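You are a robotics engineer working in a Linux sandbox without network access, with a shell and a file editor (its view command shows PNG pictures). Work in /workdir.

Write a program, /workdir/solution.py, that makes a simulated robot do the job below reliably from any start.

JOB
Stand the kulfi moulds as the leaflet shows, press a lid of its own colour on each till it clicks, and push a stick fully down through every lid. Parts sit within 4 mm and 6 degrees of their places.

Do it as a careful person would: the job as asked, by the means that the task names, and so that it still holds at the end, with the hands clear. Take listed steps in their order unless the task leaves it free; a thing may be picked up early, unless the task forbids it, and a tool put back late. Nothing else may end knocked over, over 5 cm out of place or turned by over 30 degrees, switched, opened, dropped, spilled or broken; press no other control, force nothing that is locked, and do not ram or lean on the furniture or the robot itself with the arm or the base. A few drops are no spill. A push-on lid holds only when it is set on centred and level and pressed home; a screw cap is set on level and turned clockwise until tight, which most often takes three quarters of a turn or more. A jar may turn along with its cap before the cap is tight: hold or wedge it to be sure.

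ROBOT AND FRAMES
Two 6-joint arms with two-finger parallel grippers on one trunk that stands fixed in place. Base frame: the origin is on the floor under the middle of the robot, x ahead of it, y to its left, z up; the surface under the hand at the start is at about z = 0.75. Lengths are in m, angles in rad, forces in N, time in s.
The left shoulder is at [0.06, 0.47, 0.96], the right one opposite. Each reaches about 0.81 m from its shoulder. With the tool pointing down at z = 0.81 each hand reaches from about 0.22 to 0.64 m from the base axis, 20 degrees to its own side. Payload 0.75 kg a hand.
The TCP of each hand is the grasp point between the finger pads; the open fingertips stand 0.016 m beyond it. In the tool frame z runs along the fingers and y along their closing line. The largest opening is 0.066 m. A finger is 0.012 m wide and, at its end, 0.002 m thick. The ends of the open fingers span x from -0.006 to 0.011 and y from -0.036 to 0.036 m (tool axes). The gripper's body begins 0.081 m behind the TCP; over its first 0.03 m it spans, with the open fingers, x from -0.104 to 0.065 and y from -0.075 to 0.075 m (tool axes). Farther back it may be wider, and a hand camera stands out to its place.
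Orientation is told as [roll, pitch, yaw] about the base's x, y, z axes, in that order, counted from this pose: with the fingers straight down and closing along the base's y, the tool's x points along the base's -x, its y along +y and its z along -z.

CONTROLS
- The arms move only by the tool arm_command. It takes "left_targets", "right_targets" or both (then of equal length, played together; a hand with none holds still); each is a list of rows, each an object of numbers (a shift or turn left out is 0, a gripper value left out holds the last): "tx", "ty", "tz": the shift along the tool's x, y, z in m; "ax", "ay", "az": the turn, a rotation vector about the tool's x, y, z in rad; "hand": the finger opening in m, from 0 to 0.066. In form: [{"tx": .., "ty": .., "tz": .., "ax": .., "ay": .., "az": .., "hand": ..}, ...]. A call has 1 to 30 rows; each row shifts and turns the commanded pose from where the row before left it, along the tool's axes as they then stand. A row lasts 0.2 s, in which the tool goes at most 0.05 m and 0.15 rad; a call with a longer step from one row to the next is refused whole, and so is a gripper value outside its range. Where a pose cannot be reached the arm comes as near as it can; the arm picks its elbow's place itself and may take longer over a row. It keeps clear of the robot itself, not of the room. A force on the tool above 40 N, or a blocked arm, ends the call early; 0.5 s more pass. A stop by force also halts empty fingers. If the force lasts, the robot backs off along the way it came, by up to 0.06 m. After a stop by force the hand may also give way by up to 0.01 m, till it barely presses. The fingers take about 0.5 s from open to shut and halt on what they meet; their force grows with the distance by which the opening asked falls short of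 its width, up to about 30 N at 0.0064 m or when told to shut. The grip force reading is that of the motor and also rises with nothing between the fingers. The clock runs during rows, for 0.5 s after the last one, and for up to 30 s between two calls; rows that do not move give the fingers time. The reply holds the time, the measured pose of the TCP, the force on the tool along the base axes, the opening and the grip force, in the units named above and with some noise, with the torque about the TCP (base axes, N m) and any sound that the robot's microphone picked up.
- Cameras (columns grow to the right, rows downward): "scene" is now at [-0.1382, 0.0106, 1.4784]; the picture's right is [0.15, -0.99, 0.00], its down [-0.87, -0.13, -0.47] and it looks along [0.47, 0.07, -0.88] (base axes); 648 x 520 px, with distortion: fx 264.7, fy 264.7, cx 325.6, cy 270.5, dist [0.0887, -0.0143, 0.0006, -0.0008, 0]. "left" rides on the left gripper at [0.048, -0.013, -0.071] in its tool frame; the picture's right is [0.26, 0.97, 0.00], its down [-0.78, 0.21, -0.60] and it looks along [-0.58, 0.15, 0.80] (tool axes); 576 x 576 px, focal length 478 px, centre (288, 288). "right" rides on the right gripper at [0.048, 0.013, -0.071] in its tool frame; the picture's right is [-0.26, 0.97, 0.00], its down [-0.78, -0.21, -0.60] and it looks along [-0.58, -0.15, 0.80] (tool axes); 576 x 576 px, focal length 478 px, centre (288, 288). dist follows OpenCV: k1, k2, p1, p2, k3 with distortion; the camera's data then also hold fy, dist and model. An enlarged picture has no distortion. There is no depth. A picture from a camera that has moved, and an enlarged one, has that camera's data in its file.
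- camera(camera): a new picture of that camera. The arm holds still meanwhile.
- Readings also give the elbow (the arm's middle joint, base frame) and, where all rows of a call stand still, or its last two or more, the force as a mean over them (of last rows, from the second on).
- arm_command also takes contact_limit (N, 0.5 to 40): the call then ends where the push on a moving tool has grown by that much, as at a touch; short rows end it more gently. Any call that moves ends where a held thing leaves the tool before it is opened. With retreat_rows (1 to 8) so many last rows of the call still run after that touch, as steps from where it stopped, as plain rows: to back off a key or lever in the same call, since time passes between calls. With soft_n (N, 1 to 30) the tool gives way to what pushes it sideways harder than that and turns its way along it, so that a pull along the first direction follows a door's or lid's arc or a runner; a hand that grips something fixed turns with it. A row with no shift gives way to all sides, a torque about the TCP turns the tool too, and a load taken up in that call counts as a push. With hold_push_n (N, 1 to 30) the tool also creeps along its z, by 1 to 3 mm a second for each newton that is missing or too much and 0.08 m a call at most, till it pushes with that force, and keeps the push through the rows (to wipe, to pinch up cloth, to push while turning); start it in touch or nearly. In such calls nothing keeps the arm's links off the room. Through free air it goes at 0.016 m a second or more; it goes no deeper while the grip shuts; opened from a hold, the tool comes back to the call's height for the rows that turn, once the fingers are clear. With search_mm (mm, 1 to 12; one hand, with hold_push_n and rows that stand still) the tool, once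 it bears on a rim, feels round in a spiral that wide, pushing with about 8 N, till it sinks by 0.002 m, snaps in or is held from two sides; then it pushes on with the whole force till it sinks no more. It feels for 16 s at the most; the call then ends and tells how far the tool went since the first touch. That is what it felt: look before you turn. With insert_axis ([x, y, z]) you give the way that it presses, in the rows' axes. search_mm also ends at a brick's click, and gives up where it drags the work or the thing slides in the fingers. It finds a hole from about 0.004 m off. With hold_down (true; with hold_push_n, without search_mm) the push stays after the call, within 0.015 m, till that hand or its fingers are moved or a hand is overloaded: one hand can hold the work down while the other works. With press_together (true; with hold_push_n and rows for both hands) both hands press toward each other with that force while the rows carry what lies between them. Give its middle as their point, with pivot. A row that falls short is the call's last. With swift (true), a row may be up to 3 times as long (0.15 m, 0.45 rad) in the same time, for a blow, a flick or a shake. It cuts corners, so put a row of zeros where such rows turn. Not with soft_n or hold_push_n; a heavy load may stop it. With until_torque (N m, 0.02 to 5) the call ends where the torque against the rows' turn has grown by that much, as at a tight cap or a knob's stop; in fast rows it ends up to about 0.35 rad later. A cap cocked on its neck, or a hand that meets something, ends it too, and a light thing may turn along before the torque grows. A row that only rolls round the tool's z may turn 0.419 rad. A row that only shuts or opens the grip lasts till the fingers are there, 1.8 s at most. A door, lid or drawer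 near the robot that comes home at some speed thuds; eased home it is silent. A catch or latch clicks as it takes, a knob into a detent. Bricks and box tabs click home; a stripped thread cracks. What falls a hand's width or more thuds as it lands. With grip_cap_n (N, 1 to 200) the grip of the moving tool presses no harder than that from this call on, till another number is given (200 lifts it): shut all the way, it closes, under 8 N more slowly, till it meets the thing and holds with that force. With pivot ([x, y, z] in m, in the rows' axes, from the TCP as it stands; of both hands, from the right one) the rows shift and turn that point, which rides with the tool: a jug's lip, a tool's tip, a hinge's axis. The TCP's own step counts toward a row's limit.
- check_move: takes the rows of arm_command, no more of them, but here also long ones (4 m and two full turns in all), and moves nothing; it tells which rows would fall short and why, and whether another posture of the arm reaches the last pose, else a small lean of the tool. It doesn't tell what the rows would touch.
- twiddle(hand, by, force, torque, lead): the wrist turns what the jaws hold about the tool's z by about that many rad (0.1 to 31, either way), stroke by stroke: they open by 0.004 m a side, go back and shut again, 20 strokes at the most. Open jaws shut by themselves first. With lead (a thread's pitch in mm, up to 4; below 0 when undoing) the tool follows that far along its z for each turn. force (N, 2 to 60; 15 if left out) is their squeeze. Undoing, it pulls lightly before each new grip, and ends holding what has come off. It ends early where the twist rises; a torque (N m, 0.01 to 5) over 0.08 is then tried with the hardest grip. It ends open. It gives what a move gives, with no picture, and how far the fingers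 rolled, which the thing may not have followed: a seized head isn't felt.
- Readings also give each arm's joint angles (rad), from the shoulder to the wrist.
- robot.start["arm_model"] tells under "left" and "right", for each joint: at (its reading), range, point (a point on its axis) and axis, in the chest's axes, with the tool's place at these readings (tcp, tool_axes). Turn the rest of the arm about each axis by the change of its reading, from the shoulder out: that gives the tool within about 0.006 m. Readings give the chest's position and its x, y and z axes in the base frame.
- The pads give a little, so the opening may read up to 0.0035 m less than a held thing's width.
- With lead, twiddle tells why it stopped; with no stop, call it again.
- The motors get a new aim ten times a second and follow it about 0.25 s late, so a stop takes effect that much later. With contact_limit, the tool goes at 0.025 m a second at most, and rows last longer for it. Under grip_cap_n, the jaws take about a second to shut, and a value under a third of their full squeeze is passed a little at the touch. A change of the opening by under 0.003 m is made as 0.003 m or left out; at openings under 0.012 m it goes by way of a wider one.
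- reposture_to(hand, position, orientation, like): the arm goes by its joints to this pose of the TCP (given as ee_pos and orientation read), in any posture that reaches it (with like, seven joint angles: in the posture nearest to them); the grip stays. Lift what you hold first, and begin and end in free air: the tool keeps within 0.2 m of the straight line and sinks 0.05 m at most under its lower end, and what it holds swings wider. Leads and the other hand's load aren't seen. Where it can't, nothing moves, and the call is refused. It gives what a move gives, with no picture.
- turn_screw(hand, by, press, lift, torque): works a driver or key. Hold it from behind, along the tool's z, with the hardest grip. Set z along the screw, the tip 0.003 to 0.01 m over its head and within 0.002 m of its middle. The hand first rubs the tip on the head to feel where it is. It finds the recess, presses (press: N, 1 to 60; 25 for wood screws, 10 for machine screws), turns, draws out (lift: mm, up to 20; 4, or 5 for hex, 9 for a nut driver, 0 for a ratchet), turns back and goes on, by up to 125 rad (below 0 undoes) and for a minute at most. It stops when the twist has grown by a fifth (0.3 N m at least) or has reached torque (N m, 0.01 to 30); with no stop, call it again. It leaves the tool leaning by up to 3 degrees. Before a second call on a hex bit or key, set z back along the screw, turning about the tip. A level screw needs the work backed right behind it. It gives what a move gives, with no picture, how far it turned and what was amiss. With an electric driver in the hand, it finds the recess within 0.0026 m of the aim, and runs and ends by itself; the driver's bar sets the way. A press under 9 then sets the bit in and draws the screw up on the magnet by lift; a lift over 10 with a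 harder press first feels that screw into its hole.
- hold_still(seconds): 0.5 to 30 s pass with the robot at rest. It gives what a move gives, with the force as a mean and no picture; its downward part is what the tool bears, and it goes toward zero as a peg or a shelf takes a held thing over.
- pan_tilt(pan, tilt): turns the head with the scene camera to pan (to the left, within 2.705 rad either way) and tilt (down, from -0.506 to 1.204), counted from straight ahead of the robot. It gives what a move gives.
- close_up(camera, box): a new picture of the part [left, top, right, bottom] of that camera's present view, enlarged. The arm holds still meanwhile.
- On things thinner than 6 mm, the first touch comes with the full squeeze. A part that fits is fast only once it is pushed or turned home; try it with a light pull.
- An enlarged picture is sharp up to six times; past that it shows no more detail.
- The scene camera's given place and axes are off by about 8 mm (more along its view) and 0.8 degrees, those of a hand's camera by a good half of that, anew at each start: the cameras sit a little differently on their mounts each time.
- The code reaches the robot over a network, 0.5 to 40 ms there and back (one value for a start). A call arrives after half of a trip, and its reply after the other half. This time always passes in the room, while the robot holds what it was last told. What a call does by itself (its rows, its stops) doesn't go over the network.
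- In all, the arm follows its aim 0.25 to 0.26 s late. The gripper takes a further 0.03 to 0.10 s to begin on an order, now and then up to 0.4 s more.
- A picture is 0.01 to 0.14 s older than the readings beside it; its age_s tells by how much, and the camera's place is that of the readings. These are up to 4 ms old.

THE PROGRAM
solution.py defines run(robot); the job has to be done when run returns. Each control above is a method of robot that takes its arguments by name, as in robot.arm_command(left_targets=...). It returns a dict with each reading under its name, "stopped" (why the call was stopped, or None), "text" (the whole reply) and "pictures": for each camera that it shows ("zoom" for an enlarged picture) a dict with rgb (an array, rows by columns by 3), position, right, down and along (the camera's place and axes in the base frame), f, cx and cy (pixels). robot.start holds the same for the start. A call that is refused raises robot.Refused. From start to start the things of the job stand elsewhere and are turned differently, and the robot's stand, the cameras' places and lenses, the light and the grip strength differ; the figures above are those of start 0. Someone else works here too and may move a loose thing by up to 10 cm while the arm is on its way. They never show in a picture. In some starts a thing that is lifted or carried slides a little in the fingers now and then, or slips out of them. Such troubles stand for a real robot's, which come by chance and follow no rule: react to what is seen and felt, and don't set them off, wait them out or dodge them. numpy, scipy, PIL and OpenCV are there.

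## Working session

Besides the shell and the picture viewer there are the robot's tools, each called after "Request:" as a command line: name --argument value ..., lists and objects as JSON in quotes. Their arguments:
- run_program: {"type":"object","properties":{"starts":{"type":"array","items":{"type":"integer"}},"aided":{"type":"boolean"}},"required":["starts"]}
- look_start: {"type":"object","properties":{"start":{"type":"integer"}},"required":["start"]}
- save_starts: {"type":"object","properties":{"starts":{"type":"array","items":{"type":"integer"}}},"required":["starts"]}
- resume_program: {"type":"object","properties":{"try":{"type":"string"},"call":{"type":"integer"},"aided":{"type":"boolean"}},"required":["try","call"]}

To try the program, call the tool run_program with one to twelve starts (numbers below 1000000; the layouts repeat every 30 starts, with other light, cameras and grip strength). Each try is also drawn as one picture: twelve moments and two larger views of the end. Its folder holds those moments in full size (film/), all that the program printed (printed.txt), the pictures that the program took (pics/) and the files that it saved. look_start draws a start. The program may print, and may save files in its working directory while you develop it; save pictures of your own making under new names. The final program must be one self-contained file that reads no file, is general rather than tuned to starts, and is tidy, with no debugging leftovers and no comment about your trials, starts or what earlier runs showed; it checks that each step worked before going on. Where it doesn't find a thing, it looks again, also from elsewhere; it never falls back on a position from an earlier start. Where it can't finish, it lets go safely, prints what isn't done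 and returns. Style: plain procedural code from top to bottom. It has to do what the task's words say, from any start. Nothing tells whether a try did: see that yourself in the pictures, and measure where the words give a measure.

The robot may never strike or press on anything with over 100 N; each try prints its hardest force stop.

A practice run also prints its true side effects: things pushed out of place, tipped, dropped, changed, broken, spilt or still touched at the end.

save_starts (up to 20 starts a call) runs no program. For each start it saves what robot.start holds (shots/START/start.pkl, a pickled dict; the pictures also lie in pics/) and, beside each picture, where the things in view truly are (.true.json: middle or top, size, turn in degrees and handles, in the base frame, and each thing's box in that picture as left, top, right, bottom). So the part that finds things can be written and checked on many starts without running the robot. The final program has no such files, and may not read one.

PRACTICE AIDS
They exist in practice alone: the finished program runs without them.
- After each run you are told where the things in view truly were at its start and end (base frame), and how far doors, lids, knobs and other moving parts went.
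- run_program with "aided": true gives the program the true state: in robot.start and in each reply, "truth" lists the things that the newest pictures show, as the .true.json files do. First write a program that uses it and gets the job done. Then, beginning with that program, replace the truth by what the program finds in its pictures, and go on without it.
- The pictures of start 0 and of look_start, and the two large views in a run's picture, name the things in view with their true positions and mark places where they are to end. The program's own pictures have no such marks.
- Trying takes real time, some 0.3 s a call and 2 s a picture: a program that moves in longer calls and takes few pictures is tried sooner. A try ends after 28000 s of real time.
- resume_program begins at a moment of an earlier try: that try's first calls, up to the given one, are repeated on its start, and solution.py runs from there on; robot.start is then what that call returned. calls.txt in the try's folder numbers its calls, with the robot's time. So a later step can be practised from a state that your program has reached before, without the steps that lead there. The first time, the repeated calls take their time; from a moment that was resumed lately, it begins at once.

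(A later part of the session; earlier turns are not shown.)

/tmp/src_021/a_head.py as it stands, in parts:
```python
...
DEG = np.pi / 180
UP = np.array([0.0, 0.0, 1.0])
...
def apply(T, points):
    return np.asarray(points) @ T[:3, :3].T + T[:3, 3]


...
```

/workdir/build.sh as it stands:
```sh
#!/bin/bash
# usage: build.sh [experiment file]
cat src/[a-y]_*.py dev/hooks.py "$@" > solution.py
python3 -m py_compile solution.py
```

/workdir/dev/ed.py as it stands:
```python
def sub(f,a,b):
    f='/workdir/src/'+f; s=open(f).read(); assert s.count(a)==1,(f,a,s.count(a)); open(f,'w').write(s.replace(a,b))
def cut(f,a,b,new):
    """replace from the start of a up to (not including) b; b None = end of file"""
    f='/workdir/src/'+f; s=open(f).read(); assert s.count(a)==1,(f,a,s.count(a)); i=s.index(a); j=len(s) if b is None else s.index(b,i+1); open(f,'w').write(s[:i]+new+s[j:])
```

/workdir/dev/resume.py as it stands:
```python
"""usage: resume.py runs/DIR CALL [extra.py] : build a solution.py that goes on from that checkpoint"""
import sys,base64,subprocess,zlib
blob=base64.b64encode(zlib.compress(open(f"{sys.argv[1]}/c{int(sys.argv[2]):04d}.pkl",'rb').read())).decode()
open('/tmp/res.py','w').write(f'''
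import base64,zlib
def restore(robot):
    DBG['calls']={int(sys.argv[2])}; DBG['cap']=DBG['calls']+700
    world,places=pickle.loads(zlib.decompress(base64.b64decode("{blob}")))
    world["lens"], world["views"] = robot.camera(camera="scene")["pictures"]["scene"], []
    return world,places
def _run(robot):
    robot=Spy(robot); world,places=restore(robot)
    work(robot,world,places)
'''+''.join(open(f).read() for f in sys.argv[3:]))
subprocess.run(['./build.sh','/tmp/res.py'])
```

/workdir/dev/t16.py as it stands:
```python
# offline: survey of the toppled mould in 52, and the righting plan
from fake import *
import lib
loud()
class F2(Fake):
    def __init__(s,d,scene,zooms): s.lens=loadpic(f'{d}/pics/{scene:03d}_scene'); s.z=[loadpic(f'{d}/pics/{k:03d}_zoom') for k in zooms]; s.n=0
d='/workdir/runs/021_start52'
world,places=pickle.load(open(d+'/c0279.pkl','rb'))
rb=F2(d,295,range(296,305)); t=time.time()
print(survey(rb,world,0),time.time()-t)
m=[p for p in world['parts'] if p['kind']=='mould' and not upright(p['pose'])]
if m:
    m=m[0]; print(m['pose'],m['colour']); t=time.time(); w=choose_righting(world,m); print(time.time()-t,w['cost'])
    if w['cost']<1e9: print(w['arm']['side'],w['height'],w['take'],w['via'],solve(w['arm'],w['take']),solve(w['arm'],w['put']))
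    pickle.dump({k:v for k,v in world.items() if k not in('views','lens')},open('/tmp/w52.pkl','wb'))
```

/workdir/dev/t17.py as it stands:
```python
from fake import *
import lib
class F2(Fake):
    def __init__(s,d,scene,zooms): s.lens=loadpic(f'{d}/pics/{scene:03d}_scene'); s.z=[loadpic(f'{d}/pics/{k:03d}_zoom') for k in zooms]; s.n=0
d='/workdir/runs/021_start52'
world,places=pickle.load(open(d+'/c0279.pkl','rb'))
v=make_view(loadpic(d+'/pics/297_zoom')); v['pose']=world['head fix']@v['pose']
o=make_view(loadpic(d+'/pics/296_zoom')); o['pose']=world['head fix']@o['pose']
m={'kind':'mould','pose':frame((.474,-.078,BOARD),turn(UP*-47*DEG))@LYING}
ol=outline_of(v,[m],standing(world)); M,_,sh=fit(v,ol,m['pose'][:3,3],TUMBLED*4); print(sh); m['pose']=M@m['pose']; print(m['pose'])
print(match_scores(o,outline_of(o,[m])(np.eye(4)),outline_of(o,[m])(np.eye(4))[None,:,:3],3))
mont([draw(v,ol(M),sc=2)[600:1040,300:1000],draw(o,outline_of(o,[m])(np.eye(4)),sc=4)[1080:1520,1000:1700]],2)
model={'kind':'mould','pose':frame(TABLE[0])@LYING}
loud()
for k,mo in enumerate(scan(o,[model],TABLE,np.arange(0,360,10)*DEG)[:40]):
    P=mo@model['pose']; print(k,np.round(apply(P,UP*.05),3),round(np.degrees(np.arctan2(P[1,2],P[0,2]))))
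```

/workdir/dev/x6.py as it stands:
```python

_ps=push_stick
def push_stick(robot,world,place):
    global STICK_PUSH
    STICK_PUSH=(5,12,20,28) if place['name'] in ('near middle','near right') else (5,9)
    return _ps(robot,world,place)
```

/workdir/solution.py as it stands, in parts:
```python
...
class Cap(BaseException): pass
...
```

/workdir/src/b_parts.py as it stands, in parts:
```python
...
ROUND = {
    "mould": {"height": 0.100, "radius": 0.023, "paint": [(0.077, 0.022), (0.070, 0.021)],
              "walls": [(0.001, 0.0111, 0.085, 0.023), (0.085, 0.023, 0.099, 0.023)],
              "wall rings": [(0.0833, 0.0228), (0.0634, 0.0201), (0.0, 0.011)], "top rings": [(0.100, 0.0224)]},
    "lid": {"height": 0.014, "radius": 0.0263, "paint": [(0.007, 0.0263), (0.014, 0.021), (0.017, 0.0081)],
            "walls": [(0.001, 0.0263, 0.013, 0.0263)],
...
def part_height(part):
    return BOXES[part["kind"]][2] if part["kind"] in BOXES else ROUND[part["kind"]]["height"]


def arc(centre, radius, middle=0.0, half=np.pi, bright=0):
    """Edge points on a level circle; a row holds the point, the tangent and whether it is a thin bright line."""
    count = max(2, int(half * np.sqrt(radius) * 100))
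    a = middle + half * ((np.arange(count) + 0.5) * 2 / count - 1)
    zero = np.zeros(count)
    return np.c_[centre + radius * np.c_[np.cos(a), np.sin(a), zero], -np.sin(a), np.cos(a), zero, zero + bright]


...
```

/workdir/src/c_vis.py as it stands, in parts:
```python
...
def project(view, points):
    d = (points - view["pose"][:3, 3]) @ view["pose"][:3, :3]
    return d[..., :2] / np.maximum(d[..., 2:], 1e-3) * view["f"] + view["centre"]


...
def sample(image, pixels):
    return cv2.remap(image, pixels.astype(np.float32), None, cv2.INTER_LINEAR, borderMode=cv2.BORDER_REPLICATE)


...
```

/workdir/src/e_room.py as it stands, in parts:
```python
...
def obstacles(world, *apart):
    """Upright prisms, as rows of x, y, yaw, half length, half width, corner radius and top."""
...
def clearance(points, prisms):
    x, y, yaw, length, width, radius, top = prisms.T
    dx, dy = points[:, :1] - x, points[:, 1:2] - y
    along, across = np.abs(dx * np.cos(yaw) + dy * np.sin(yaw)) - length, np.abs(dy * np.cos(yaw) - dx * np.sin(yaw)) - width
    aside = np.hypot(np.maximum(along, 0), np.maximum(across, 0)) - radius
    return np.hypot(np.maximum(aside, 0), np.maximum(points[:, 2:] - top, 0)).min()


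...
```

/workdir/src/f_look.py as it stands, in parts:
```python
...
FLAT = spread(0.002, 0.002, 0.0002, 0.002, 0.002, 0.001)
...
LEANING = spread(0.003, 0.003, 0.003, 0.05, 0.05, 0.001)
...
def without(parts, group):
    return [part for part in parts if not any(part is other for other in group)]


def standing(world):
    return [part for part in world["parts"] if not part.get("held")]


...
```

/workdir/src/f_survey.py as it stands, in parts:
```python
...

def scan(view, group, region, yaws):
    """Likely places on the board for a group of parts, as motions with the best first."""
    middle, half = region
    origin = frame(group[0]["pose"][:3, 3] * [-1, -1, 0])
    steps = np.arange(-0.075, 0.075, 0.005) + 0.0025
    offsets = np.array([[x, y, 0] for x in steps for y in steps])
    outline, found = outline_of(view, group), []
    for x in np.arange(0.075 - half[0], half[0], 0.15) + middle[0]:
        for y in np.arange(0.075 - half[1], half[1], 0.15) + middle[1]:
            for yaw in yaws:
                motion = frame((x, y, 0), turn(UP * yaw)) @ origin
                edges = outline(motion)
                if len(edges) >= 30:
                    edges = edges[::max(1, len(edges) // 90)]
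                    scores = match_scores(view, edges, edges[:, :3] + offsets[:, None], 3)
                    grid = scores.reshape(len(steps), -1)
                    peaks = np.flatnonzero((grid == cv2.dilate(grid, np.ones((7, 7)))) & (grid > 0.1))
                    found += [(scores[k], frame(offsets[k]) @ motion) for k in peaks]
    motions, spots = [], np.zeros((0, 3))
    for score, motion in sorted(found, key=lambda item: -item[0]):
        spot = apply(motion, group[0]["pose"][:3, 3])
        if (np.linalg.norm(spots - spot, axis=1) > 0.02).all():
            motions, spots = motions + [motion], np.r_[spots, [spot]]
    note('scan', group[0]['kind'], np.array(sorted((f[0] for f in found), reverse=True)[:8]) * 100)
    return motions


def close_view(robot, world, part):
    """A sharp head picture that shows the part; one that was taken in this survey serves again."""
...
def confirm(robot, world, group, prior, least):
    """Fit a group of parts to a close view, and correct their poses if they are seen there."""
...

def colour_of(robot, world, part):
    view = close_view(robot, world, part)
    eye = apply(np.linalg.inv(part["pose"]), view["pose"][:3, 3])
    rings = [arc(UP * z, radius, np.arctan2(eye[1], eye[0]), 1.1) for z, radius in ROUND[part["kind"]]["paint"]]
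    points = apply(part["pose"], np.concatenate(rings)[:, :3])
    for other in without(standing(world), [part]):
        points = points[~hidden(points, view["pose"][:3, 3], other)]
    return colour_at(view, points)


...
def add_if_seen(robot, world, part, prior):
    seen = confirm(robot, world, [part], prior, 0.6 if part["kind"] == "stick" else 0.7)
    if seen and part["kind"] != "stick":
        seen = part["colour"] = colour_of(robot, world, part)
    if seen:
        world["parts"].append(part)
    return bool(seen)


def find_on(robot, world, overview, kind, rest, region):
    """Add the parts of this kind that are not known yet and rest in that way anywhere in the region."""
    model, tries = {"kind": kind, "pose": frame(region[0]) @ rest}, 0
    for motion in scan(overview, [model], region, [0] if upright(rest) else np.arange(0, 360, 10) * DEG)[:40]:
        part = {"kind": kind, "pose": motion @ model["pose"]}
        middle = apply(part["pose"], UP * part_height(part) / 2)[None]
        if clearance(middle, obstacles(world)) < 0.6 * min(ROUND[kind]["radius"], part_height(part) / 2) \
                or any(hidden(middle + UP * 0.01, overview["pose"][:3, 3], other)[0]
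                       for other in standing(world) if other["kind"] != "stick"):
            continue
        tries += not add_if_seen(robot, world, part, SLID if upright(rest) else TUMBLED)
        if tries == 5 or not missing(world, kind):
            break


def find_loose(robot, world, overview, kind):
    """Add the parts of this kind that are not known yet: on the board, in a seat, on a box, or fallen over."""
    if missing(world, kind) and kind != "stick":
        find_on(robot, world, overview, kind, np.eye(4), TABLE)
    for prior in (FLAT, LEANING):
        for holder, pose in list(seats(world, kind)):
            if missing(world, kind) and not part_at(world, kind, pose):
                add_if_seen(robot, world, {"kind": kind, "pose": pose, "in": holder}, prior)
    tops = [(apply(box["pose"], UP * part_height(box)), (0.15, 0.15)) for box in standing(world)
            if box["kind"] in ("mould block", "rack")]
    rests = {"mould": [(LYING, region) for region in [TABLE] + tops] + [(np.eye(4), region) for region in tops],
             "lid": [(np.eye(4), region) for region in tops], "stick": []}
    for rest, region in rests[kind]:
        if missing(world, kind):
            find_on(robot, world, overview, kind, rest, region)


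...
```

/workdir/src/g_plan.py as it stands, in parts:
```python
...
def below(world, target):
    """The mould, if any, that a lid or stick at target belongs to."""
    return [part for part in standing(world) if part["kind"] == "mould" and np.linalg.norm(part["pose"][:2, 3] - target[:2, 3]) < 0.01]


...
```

View /workdir/pics/m1.png

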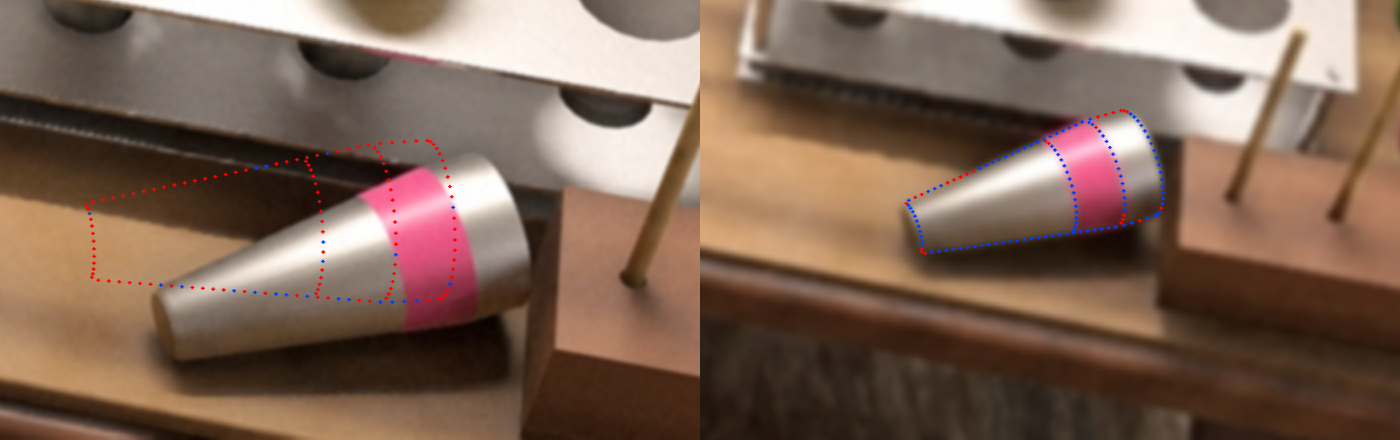

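```bash
cd /workdir/dev && python3 - <<'E'
from ed import *
sub('f_survey.py','''def scan(view, group, region, yaws):''','''def facing(view, pose, rings):
    """For each ring (z, r) of a round part at pose, points on the side that the view shows."""
    eye = apply(np.linalg.inv(pose), view["pose"][:3, 3])
    return [apply(pose, arc(UP * z, radius, np.arctan2(eye[1], eye[0]), 1.1)[:, :3]) for z, radius in rings]


def band_scores(view, pose, offsets):
    """For a mould at pose plus each offset, how clearly its band is more colourful than the steel above and below."""
    collar, band, body = (np.ptp(sample(view["image"], project(view, ring[2:-2:2] + offsets[:, None])), axis=2).mean(1)
                          for ring in facing(view, pose, [(0.092, 0.023), (0.073, 0.0215), (0.05, 0.018)]))
    return np.clip((band - np.maximum(collar, body)) / 200, 0, 0.4)


def scan(view, group, region, yaws):''')
sub('f_survey.py','''                    grid = scores.reshape''','''                    if group[0]["kind"] == "mould":
                        scores += band_scores(view, motion @ group[0]["pose"], offsets)
                    grid = scores.reshape''')
cut('f_survey.py','def colour_of(','    for other in without(standing(world), [part]):','''def colour_of(robot, world, part):
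    view = close_view(robot, world, part)
    points = np.concatenate(facing(view, part["pose"], ROUND[part["kind"]]["paint"]))
''')
sub('f_survey.py','''    seen = confirm(robot, world, [part], prior, 0.6 if part["kind"] == "stick" else 0.7)''',
'''    seen = confirm(robot, world, [part], prior, 0.7 if part["kind"] != "stick" else 0.42 if part["in"] else 0.6)''')
sub('f_survey.py','''    for prior in (FLAT, LEANING):''','''    for prior in (FLAT,) if kind == "stick" else (FLAT, LEANING):''')
sub('f_survey.py','''np.arange(0, 360, 10) * DEG)[:40]:''','''np.arange(0, 360, 10) * DEG):''')
sub('f_survey.py','''        if clearance(middle, obstacles(world)) < 0.6 * min(ROUND[kind]["radius"], part_height(part) / 2) \\
''','''        if not 0.6 * min(ROUND[kind]["radius"], part_height(part) / 2) < clearance(middle, obstacles(world)) < 0.2 \\
''')
E
python3 t17.py | head -14;  python3 t16.py 2>&1 | tail -22
```

```text
0.8473282442748091
[[ 0.0685  0.863   0.5005  0.4558]
 [-0.0644  0.5044 -0.8611 -0.011 ]
 [-0.9956  0.0268  0.0902  0.7714]
 [ 0.      0.      0.      1.    ]]
[0.3524]
scan mould [77.4 74.3 73.8 72.2 71.2 68.1 67.8 67.5]
0 [ 0.477 -0.055  0.777] -60
1 [ 0.622 -0.057  0.777] 0
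2 [ 0.711 -0.051  0.777] -10
3 [ 0.486 -0.056  0.777] -80
4 [0.612 0.028 0.777] 0
5 [ 0.712 -0.097  0.777] 0
6 [ 0.475 -0.059  0.777] -40
confirm mould [542.1 378.2 758.9] 0.14 0.71 [ -2.7  -2.7  -4.1  57.6 -83.1  -0. ]
confirm mould [622.9 228.6 758.9] 0.15 0.71 [ -3.8  -1.1  -4.4  29.8 -98.7  -0. ]
confirm mould [622.5 303.6 758.9] 0.16 0.71 [  -3.3   -1.4   -4.2   42.1 -108.6   -0. ]
confirm mould [622.1 378.6 758.9] 0.09 0.73 [ -1.   -0.5  -1.4  25.  -28.1   0. ]
confirm mould [ 574.5 -127.2  762.2] 0.26 0.67 [ -1.8   0.   -1.6  -4.7 -37.9   0. ]
scan mould [77.8 74.5 73.6 72.5 71.6 69.4 67.9 67.7]
confirm mould [452.5 -12.5 770. ] 0.86 1.0 [ 4.   1.6  0.5 33.4 18.3 -5.8]
colour -17.38
confirm stick [ 481.  -172.3  765. ] 0.58 0.67 [-0.7  0.2 -0.  -0.  -0.1  0. ]
True 18.204184532165527
[[ 0.0508  0.8689  0.4923  0.4565]
 [-0.0877  0.495  -0.8645 -0.0109]
 [-0.9949  0.0008  0.1013  0.7705]
 [ 0.      0.      0.      1.    ]] pink
19.1575129032135 28.285035437610297
left 0.044 [[-0.4094  0.8564  0.3147  0.4768]
 [ 0.8031  0.5019 -0.3211 -0.0488]
 [-0.433   0.1212 -0.8932  0.7834]
 [ 0.      0.      0.      1.    ]] [[-0.0984  0.7071 -0.7002  0.5404]
 [-0.0984 -0.7071 -0.7002  0.1554]
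 [-0.9903  0.      0.1392  0.77  ]
 [ 0.      0.      0.      1.    ]] [-0.9391 -0.3027  0.6128  0.1322  0.7873  0.0876] [-0.5232 -0.2529  0.5132 -0.4184  1.4543  1.9207]
```

```bash
cd /workdir && cat > dev/x7.py <<'E'

def press_lid(robot,world,place): raise Cap()
E
python3 dev/resume.py runs/021_start52 279 dev/x7.py && sed -i "s/DBG\['cap'\]=DBG\['calls'\]+700/DBG['cap']=DBG['calls']+260/" solution.py && sed -n 277,282p runs/021_start52/calls.txt
```

```text
277 478.0 s close_up
278 478.5 s close_up
279 479.0 s close_up
280 481.3 s pan_tilt
281 481.5 s camera
282 481.8 s close_up
```

Request:
resume_program --try "021_start52" --call 279 --aided true

```text
start 52: the program ran to its end; ended at 676 s after 102 calls; force stops 0; side effects: none; picture: runs/022_start52/film.png
truly, at the start (base frame, m): green kulfi mould middle [0.625, 0.3, 0.809], turned -90.0 degrees; bamboo stick middle [0.48, -0.135, 0.832], turned -90.0 degrees; green kulfi mould middle [0.545, 0.225, 0.809], turned -90.0 degrees; bamboo stick middle [0.48, -0.175, 0.832], turned -90.0 degrees; yellow kulfi mould middle [0.545, 0.375, 0.809], turned -90.0 degrees; bamboo stick middle [0.48, -0.215, 0.832], turned -90.0 degrees; yellow kulfi mould middle [0.625, 0.225, 0.809], turned -90.0 degrees; bamboo stick middle [0.48, -0.255, 0.832], turned -90.0 degrees; pink kulfi mould middle [0.625, 0.375, 0.809], turned -90.0 degrees; bamboo stick middle [0.48, -0.295, 0.832], turned -90.0 degrees; pink kulfi mould middle [0.545, 0.3, 0.809], turned -90.0 degrees; bamboo stick middle [0.48, -0.335, 0.832], turned -90.0 degrees; green kulfi lid middle [0.645, -0.24, 0.769], turned 0.0 degrees; green kulfi lid middle [0.645, -0.322, 0.769], turned 0.0 degrees; yellow kulfi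 lid middle [0.723, -0.322, 0.769], turned 0.0 degrees; yellow kulfi lid middle [0.567, -0.322, 0.769], turned -90.0 degrees
truly, at the end (base frame, m): green kulfi mould middle [0.573, 0.026, 0.812], turned -39.0 degrees; bamboo stick middle [0.48, -0.135, 0.832], turned -90.0 degrees; green kulfi mould middle [0.652, 0.026, 0.812], turned -161.0 degrees; bamboo stick middle [0.48, -0.175, 0.832], turned -90.0 degrees; yellow kulfi mould middle [0.574, -0.054, 0.812], turned -103.0 degrees; bamboo stick middle [0.48, -0.215, 0.832], turned -90.0 degrees; yellow kulfi mould middle [0.652, -0.052, 0.812], turned -175.0 degrees; bamboo stick middle [0.48, -0.255, 0.832], turned -90.0 degrees; pink kulfi mould middle [0.652, -0.13, 0.812], turned -147.0 degrees; bamboo stick middle [0.48, -0.295, 0.832], turned -90.0 degrees; pink kulfi mould middle [0.574, -0.13, 0.812], turned -101.0 degrees; bamboo stick middle [0.48, -0.335, 0.832], turned -90.0 degrees; green kulfi lid middle [0.645, -0.24, 0.769], turned 0.0 degrees; green kulfi lid middle [0.645, -0.322, 0.769], turned 0.0 degrees; yellow kulfi lid middle [0.723, -0.322, 0.769], turned 0.0 degrees; yellow kulfi lid middle [0.567, -0.322, 0.769], turned -90.0 degrees
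capped
```

```bash
cd /workdir; grep -v "confirm\|colour\|scan" runs/022_start52/log.txt | cut -c1-170
```

```text
[280] CHECKPOINT t=0 wall=1053 cpu=1
[280] STEP mould near right 0 False
[289] SURVEY True [0, 0, 0]
[289] CHECKPOINT t=0 wall=1114 cpu=22
[289] PLAN mould pink right 18.61 0.044 24.52 [ 0.9 -0.5 0.9 -0.3 0.9 -1.1] [ 0.0 990.3 139.2 480.0 -10.0 770.0]
[292] look r 74 0.6757 [ -0.8  0.1  0.5 -3.6 -0.7 -12.8] [1.0 0.8 0.5]
[292] refit mould 65 0.9077 [ 0.2 -0.4  1.0 -27.1 -15.8 -3.0] [0.4 0.4 1.6]
[294] look r 76 0.9868 [ -0.4 -1.1  0.7 -11.4 -8.6 -10.4] [0.2 0.2 0.3]
[294] refit mould 76 0.9868 [-0.1 -0.2 0.4 -3.3 -2.2 -2.1] [0.1 0.2 0.5]
[299] settle True 5 [-0.2 0.1 0.5]
[302] held True 71 1 [ 0.3 -0.8 0.4 2.4 0.1 -9.5] [0.1 0.1 0.2]
[306] look: few points
[310] PLAN mould pink left 36.06 0.086 5.06 [-0.7 -0.7 1.4 -0.8 0.5 -1.4] [  0.0  0.0 1000.0 680.0 130.0 759.0]
[314] look l 141 0.6028 [ 5.1  5.5 -7.0  8.8 -1.5 -13.4] [0.7 0.3 0.5]
[314] refit mould 131 0.8168 [ 1.6 -2.3 -6.3 -70.2  3.3 -18.8] [0.1 0.1 0.4]
[316] look l 83 0.8313 [ 1.8 1.8 -2.8 -0.9 0.7 -4.7] [0.1 0.2 0.4]
[316] refit mould 84 0.8452 [ 0.1 -0.2 -0.4 -4.5 0.3 -1.6] [0.1 0.2 0.5]
[319] settle True 3 [-0.2 -0.2 -0.9]
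[322] held True 61 0.8 [ -0.1 -1.1 -0.2 -14.4 -3.6  5.2] [0.1 0.3 0.5]
[326] look l 30 0.7 [ 0.6 -2.7 1.2 5.1 6.2 -1.3] [1.3 1.7 1.1]
[326] held True 61 0.9508 [ 0.1 -0.0 -0.1 -0.2 1.1 3.2] [0.3 0.2 0.2]
[326] held False 57 0.4737 [ 0.8 -1.5 -0.9 -4.0 -5.3 -3.8] [1.0 0.4 0.6]
[326] hover 0 True [1.6 6.9 5.9] grip [ 0.9 0.2 0.8 6.2 13.2 -7.6]
[326] TRUTH pink kulfi mould est-true [-0.9 6.9 -1.1] base None tilt 1 est tilt 0.5734 [0.775, 0.876]
[331] settle True 5 [ 0.9 0.5 -1.1]
[333] look: few points
[333] held True 61 0.9672 [-0.0 0.0 -0.0 -0.7 -1.3 2.2] [0.2 0.2 0.2]
[333] held False 76 0.6974 [ 1.5 -0.9 0.0 -7.4 -1.1 -6.9] [1.0 0.2 0.8]
[333] hover 1 True [ 2.0 -1.2 -1.3] grip [ 1.0 0.1 0.7 4.4 10.0 -8.3]
[333] TRUTH pink kulfi mould est-true [-0.1 5.3 -0.3] base None tilt 1 est tilt 0.5487 [0.768, 0.869]
[334] lower [1.3 0.0 3.8]
[338] look l 131 0.8321 [ 0.2 0.1 0.0 -2.5 3.0 0.1] [0.2 0.1 0.1]
[338] refit mould 100 0.9 [ 0.0 -0.0 -0.1 1.5 0.7 -0.0] [0.2 0.2 0.1]
[338] sits [ 0.0 -0.0 -0.1] 0.09641
[338] TRUTH pink kulfi mould est-true [ 0.3 6.1 -0.1] base None tilt 0 est tilt 0.09641 [0.759, 0.859]
[338] PLAN mould pink left 45 0.086 12.12 [-0.5 -0.4 0.7 0.1 0.5 -0.0] [  0.0  0.0 1000.0 480.0 -40.0 759.0]
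[340] look l 123 0.9431 [ 0.1 -0.1 -0.2 -2.5 -4.0 9.5] [0.3 0.2 0.2]
[340] refit mould 94 0.9894 [-0.2 0.1 0.0 -0.1 1.0 0.0] [0.2 0.1 0.2]
[342] look l 116 0.9052 [0.1 0.1 0.0 3.5 1.3 2.8] [0.2 0.1 0.1]
[342] refit mould 106 0.9151 [-0.0 -0.0 0.0 0.7 0.9 -0.0] [0.1 0.1 0.1]
[343] settle True 1 [-0.8 -0.9 0.1]
[346] held True 84 0.881 [ -0.5  0.5 -0.2 10.6 -14.8  4.8] [0.1 0.1 0.1]
[349] look l 138 0.8623 [ 0.2 -1.2 -0.4 -3.4 3.5 0.3] [0.3 0.5 0.3]
[349] held True 84 0.7619 [-0.0 0.0 -0.0 1.1 -1.5 1.4] [0.1 0.1 0.1]
[349] held False 93 0.8495 [ 0.3 -0.9 0.0 2.2 1.9 -1.0] [0.2 0.2 0.3]
[349] hover 0 True [ 2.0 5.0 18.7] grip [ 0.6  0.2 -0.3 -16.7 -8.0  8.3]
[349] TRUTH pink kulfi mould est-true [ 1.7 4.8 -0.3] base None tilt 1 est tilt 1.417 [0.788, 0.889]
[350] settle True 1 [-0.1 -0.1 -0.6]
[352] look l 141 0.8239 [ 0.1 -0.3 0.0 0.1 1.2 -0.4] [0.2 0.5 0.4]
[352] held True 84 0.7262 [ 0.0 -0.0 -0.0 0.9 -0.2 0.0] [0.1 0.1 0.1]
[352] held False 96 0.8646 [ 0.1 -0.3 0.1 -2.7 0.6 -0.8] [0.2 0.1 0.3]
[352] hover 1 True [-0.3 0.1 -1.1] grip [ 0.6  0.2 -0.3 -16.6 -7.5  8.9]
[352] TRUTH pink kulfi mould est-true [ 1.7 4.0 -0.1] base None tilt 0 est tilt 0.1601 [0.768, 0.869]
[353] lower [ 0.6 -1.5 3.1]
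[357] look l 330 0.6474 [-0.8 0.5 -0.8 -4.2 -2.4 3.4] [0.2 0.3 0.2]
[357] refit mould 112 0.9375 [-0.7 0.1 -0.1 16.5 0.3 0.0] [0.1 0.2 0.1]
[357] sits [-0.7 0.1 -0.1] 0.9439
[357] TRUTH pink kulfi mould est-true [ 1.8 4.5 -0.1] base None tilt 0 est tilt 0.9439 [0.759, 0.859]
[357] PLAN mould pink right 20 0.086 0.2007 [ 0.8 -0.7 1.0 0.1 0.8 -0.2] False
[360] look r 413 0.8087 [-1.2 0.8 -0.1 5.8 -2.8 -2.9] [0.1 0.2 0.2]
[360] refit mould 130 0.9231 [-0.1 -0.1 0.2 0.3 -1.9 0.0] [0.1 0.1 0.2]
[362] look r 389 0.7198 [-0.1 0.1 0.1 1.5 0.3 -1.6] [0.1 0.1 0.1]
[362] refit mould 126 0.9762 [-0.0 0.0 0.0 -0.5 0.1 -0.0] [0.1 0.1 0.1]
[363] settle True 1 [-0.0 -0.3 -0.0]
[366] held True 105 0.981 [ 0.0 0.1 0.1 0.2 -9.2 -0.9] [0.1 0.1 0.1]
[368] refit rack 605 0.7157 [-0.1 0.1 0.0 -0.0 -0.0 1.7] [0.3 0.1 0.2]
[369] look r 182 0.6906 [ 1.3 -0.3 -2.0 11.2 -4.8 11.4] [0.7 0.7 0.3]
[369] held True 105 0.9905 [ 0.0 0.0 -0.0 0.8 -0.2 -0.2] [0.1 0.1 0.1]
[369] held False 89 0.6742 [ 0.0 -0.7 -0.1 4.4 -0.5 1.6] [0.5 0.3 0.3]
[369] hover 0 True [-1.9 1.4 19.1] grip [-0.2 0.1 -0.0 6.8 -6.2 -1.0]
[369] TRUTH pink kulfi mould est-true [1.1 5.0 2.3] base None tilt 0 est tilt 0.35 [0.847, 0.947]
[372] settle True 3 [ 0.6 0.9 -1.7]
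[374] look r 171 0.7076 [-0.2 -1.1 1.1 3.3 0.8 1.2] [0.4 0.4 0.3]
[374] held True 105 0.9429 [ 0.0 0.0 -0.0 0.1 -0.1 0.2] [0.1 0.1 0.1]
[374] held False 92 0.1848 [ 0.3 -0.3 0.1 1.3 2.0 2.1] [0.3 0.3 0.2]
[374] hover 1 True [ 0.8 2.1 -2.9] grip [-0.2 0.1 -0.0 6.8 -6.3 -1.1]
[374] TRUTH pink kulfi mould est-true [1.2 5.6 1.3] base None tilt 0 est tilt 0.1957 [0.826, 0.926]
[375] lower [-0.8 -0.3 0.9]
[376] lower [-0.0 -0.1 1.3]
[377] lower [-0.2 0.9 2.6]
[381] look r 477 0.7358 [-0.8 0.8 1.2 -1.6 2.2 -6.3] [0.1 0.1 0.2]
[381] refit mould 104 0.9904 [ 0.1 0.1 -0.1 1.3 -1.4 -0.0] [0.1 0.1 0.2]
[381] sits [ 0.1 0.1 -0.1] 0.1081
[381] TRUTH pink kulfi mould est-true [1.8 4.7 0.1] base None tilt 0 est tilt 0.1081 [0.762, 0.862]
[381] STEP mould near right 1 True
[381] CHECKPOINT t=0 wall=1553 cpu=63
```

View /workdir/runs/022_start52/film.png

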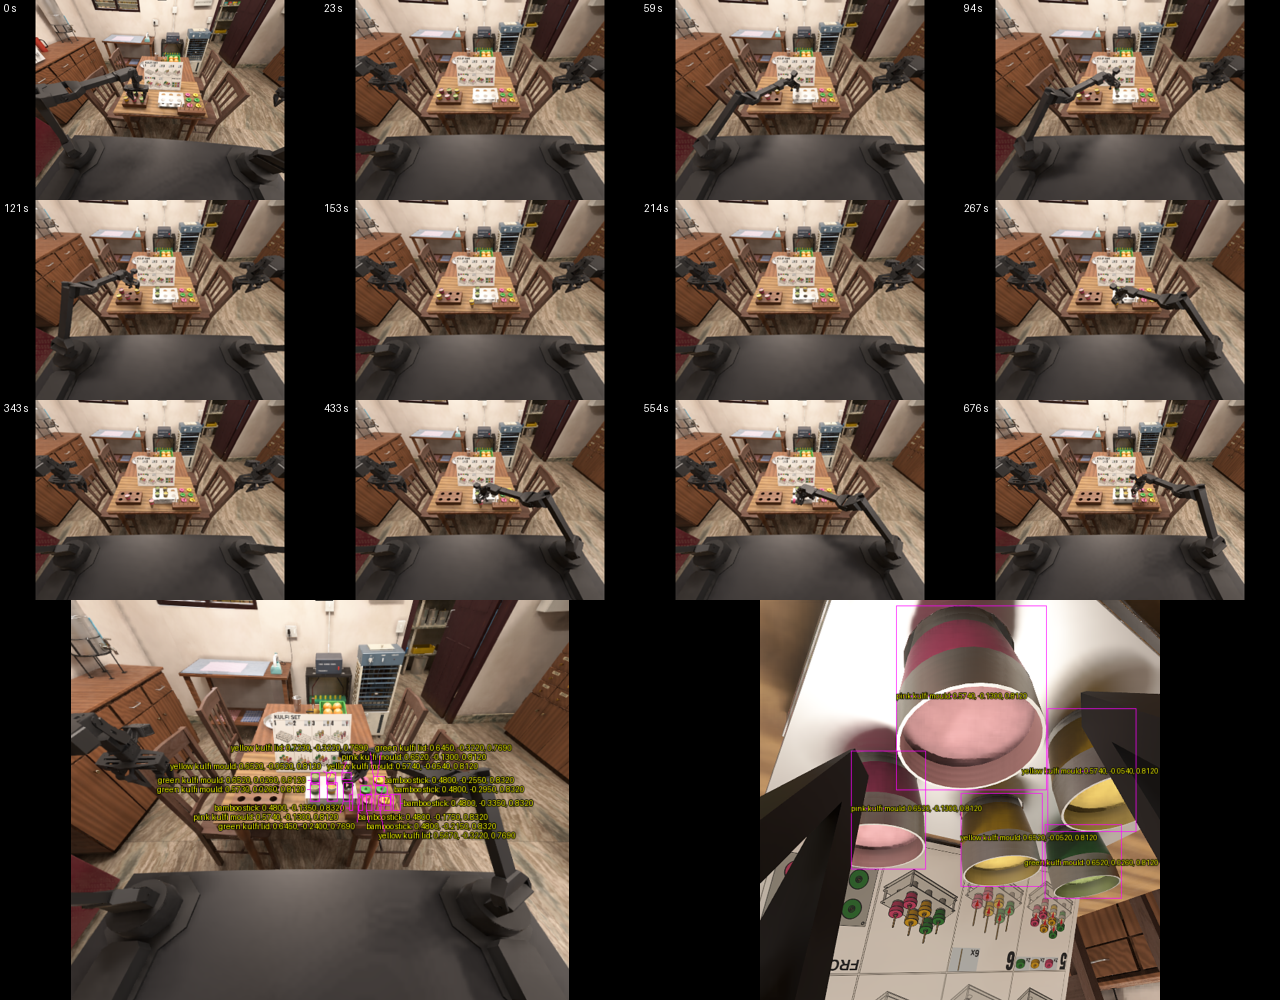

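```bash
cd /workdir && ./build.sh dev/x6.py
```

```text
(no output)
```

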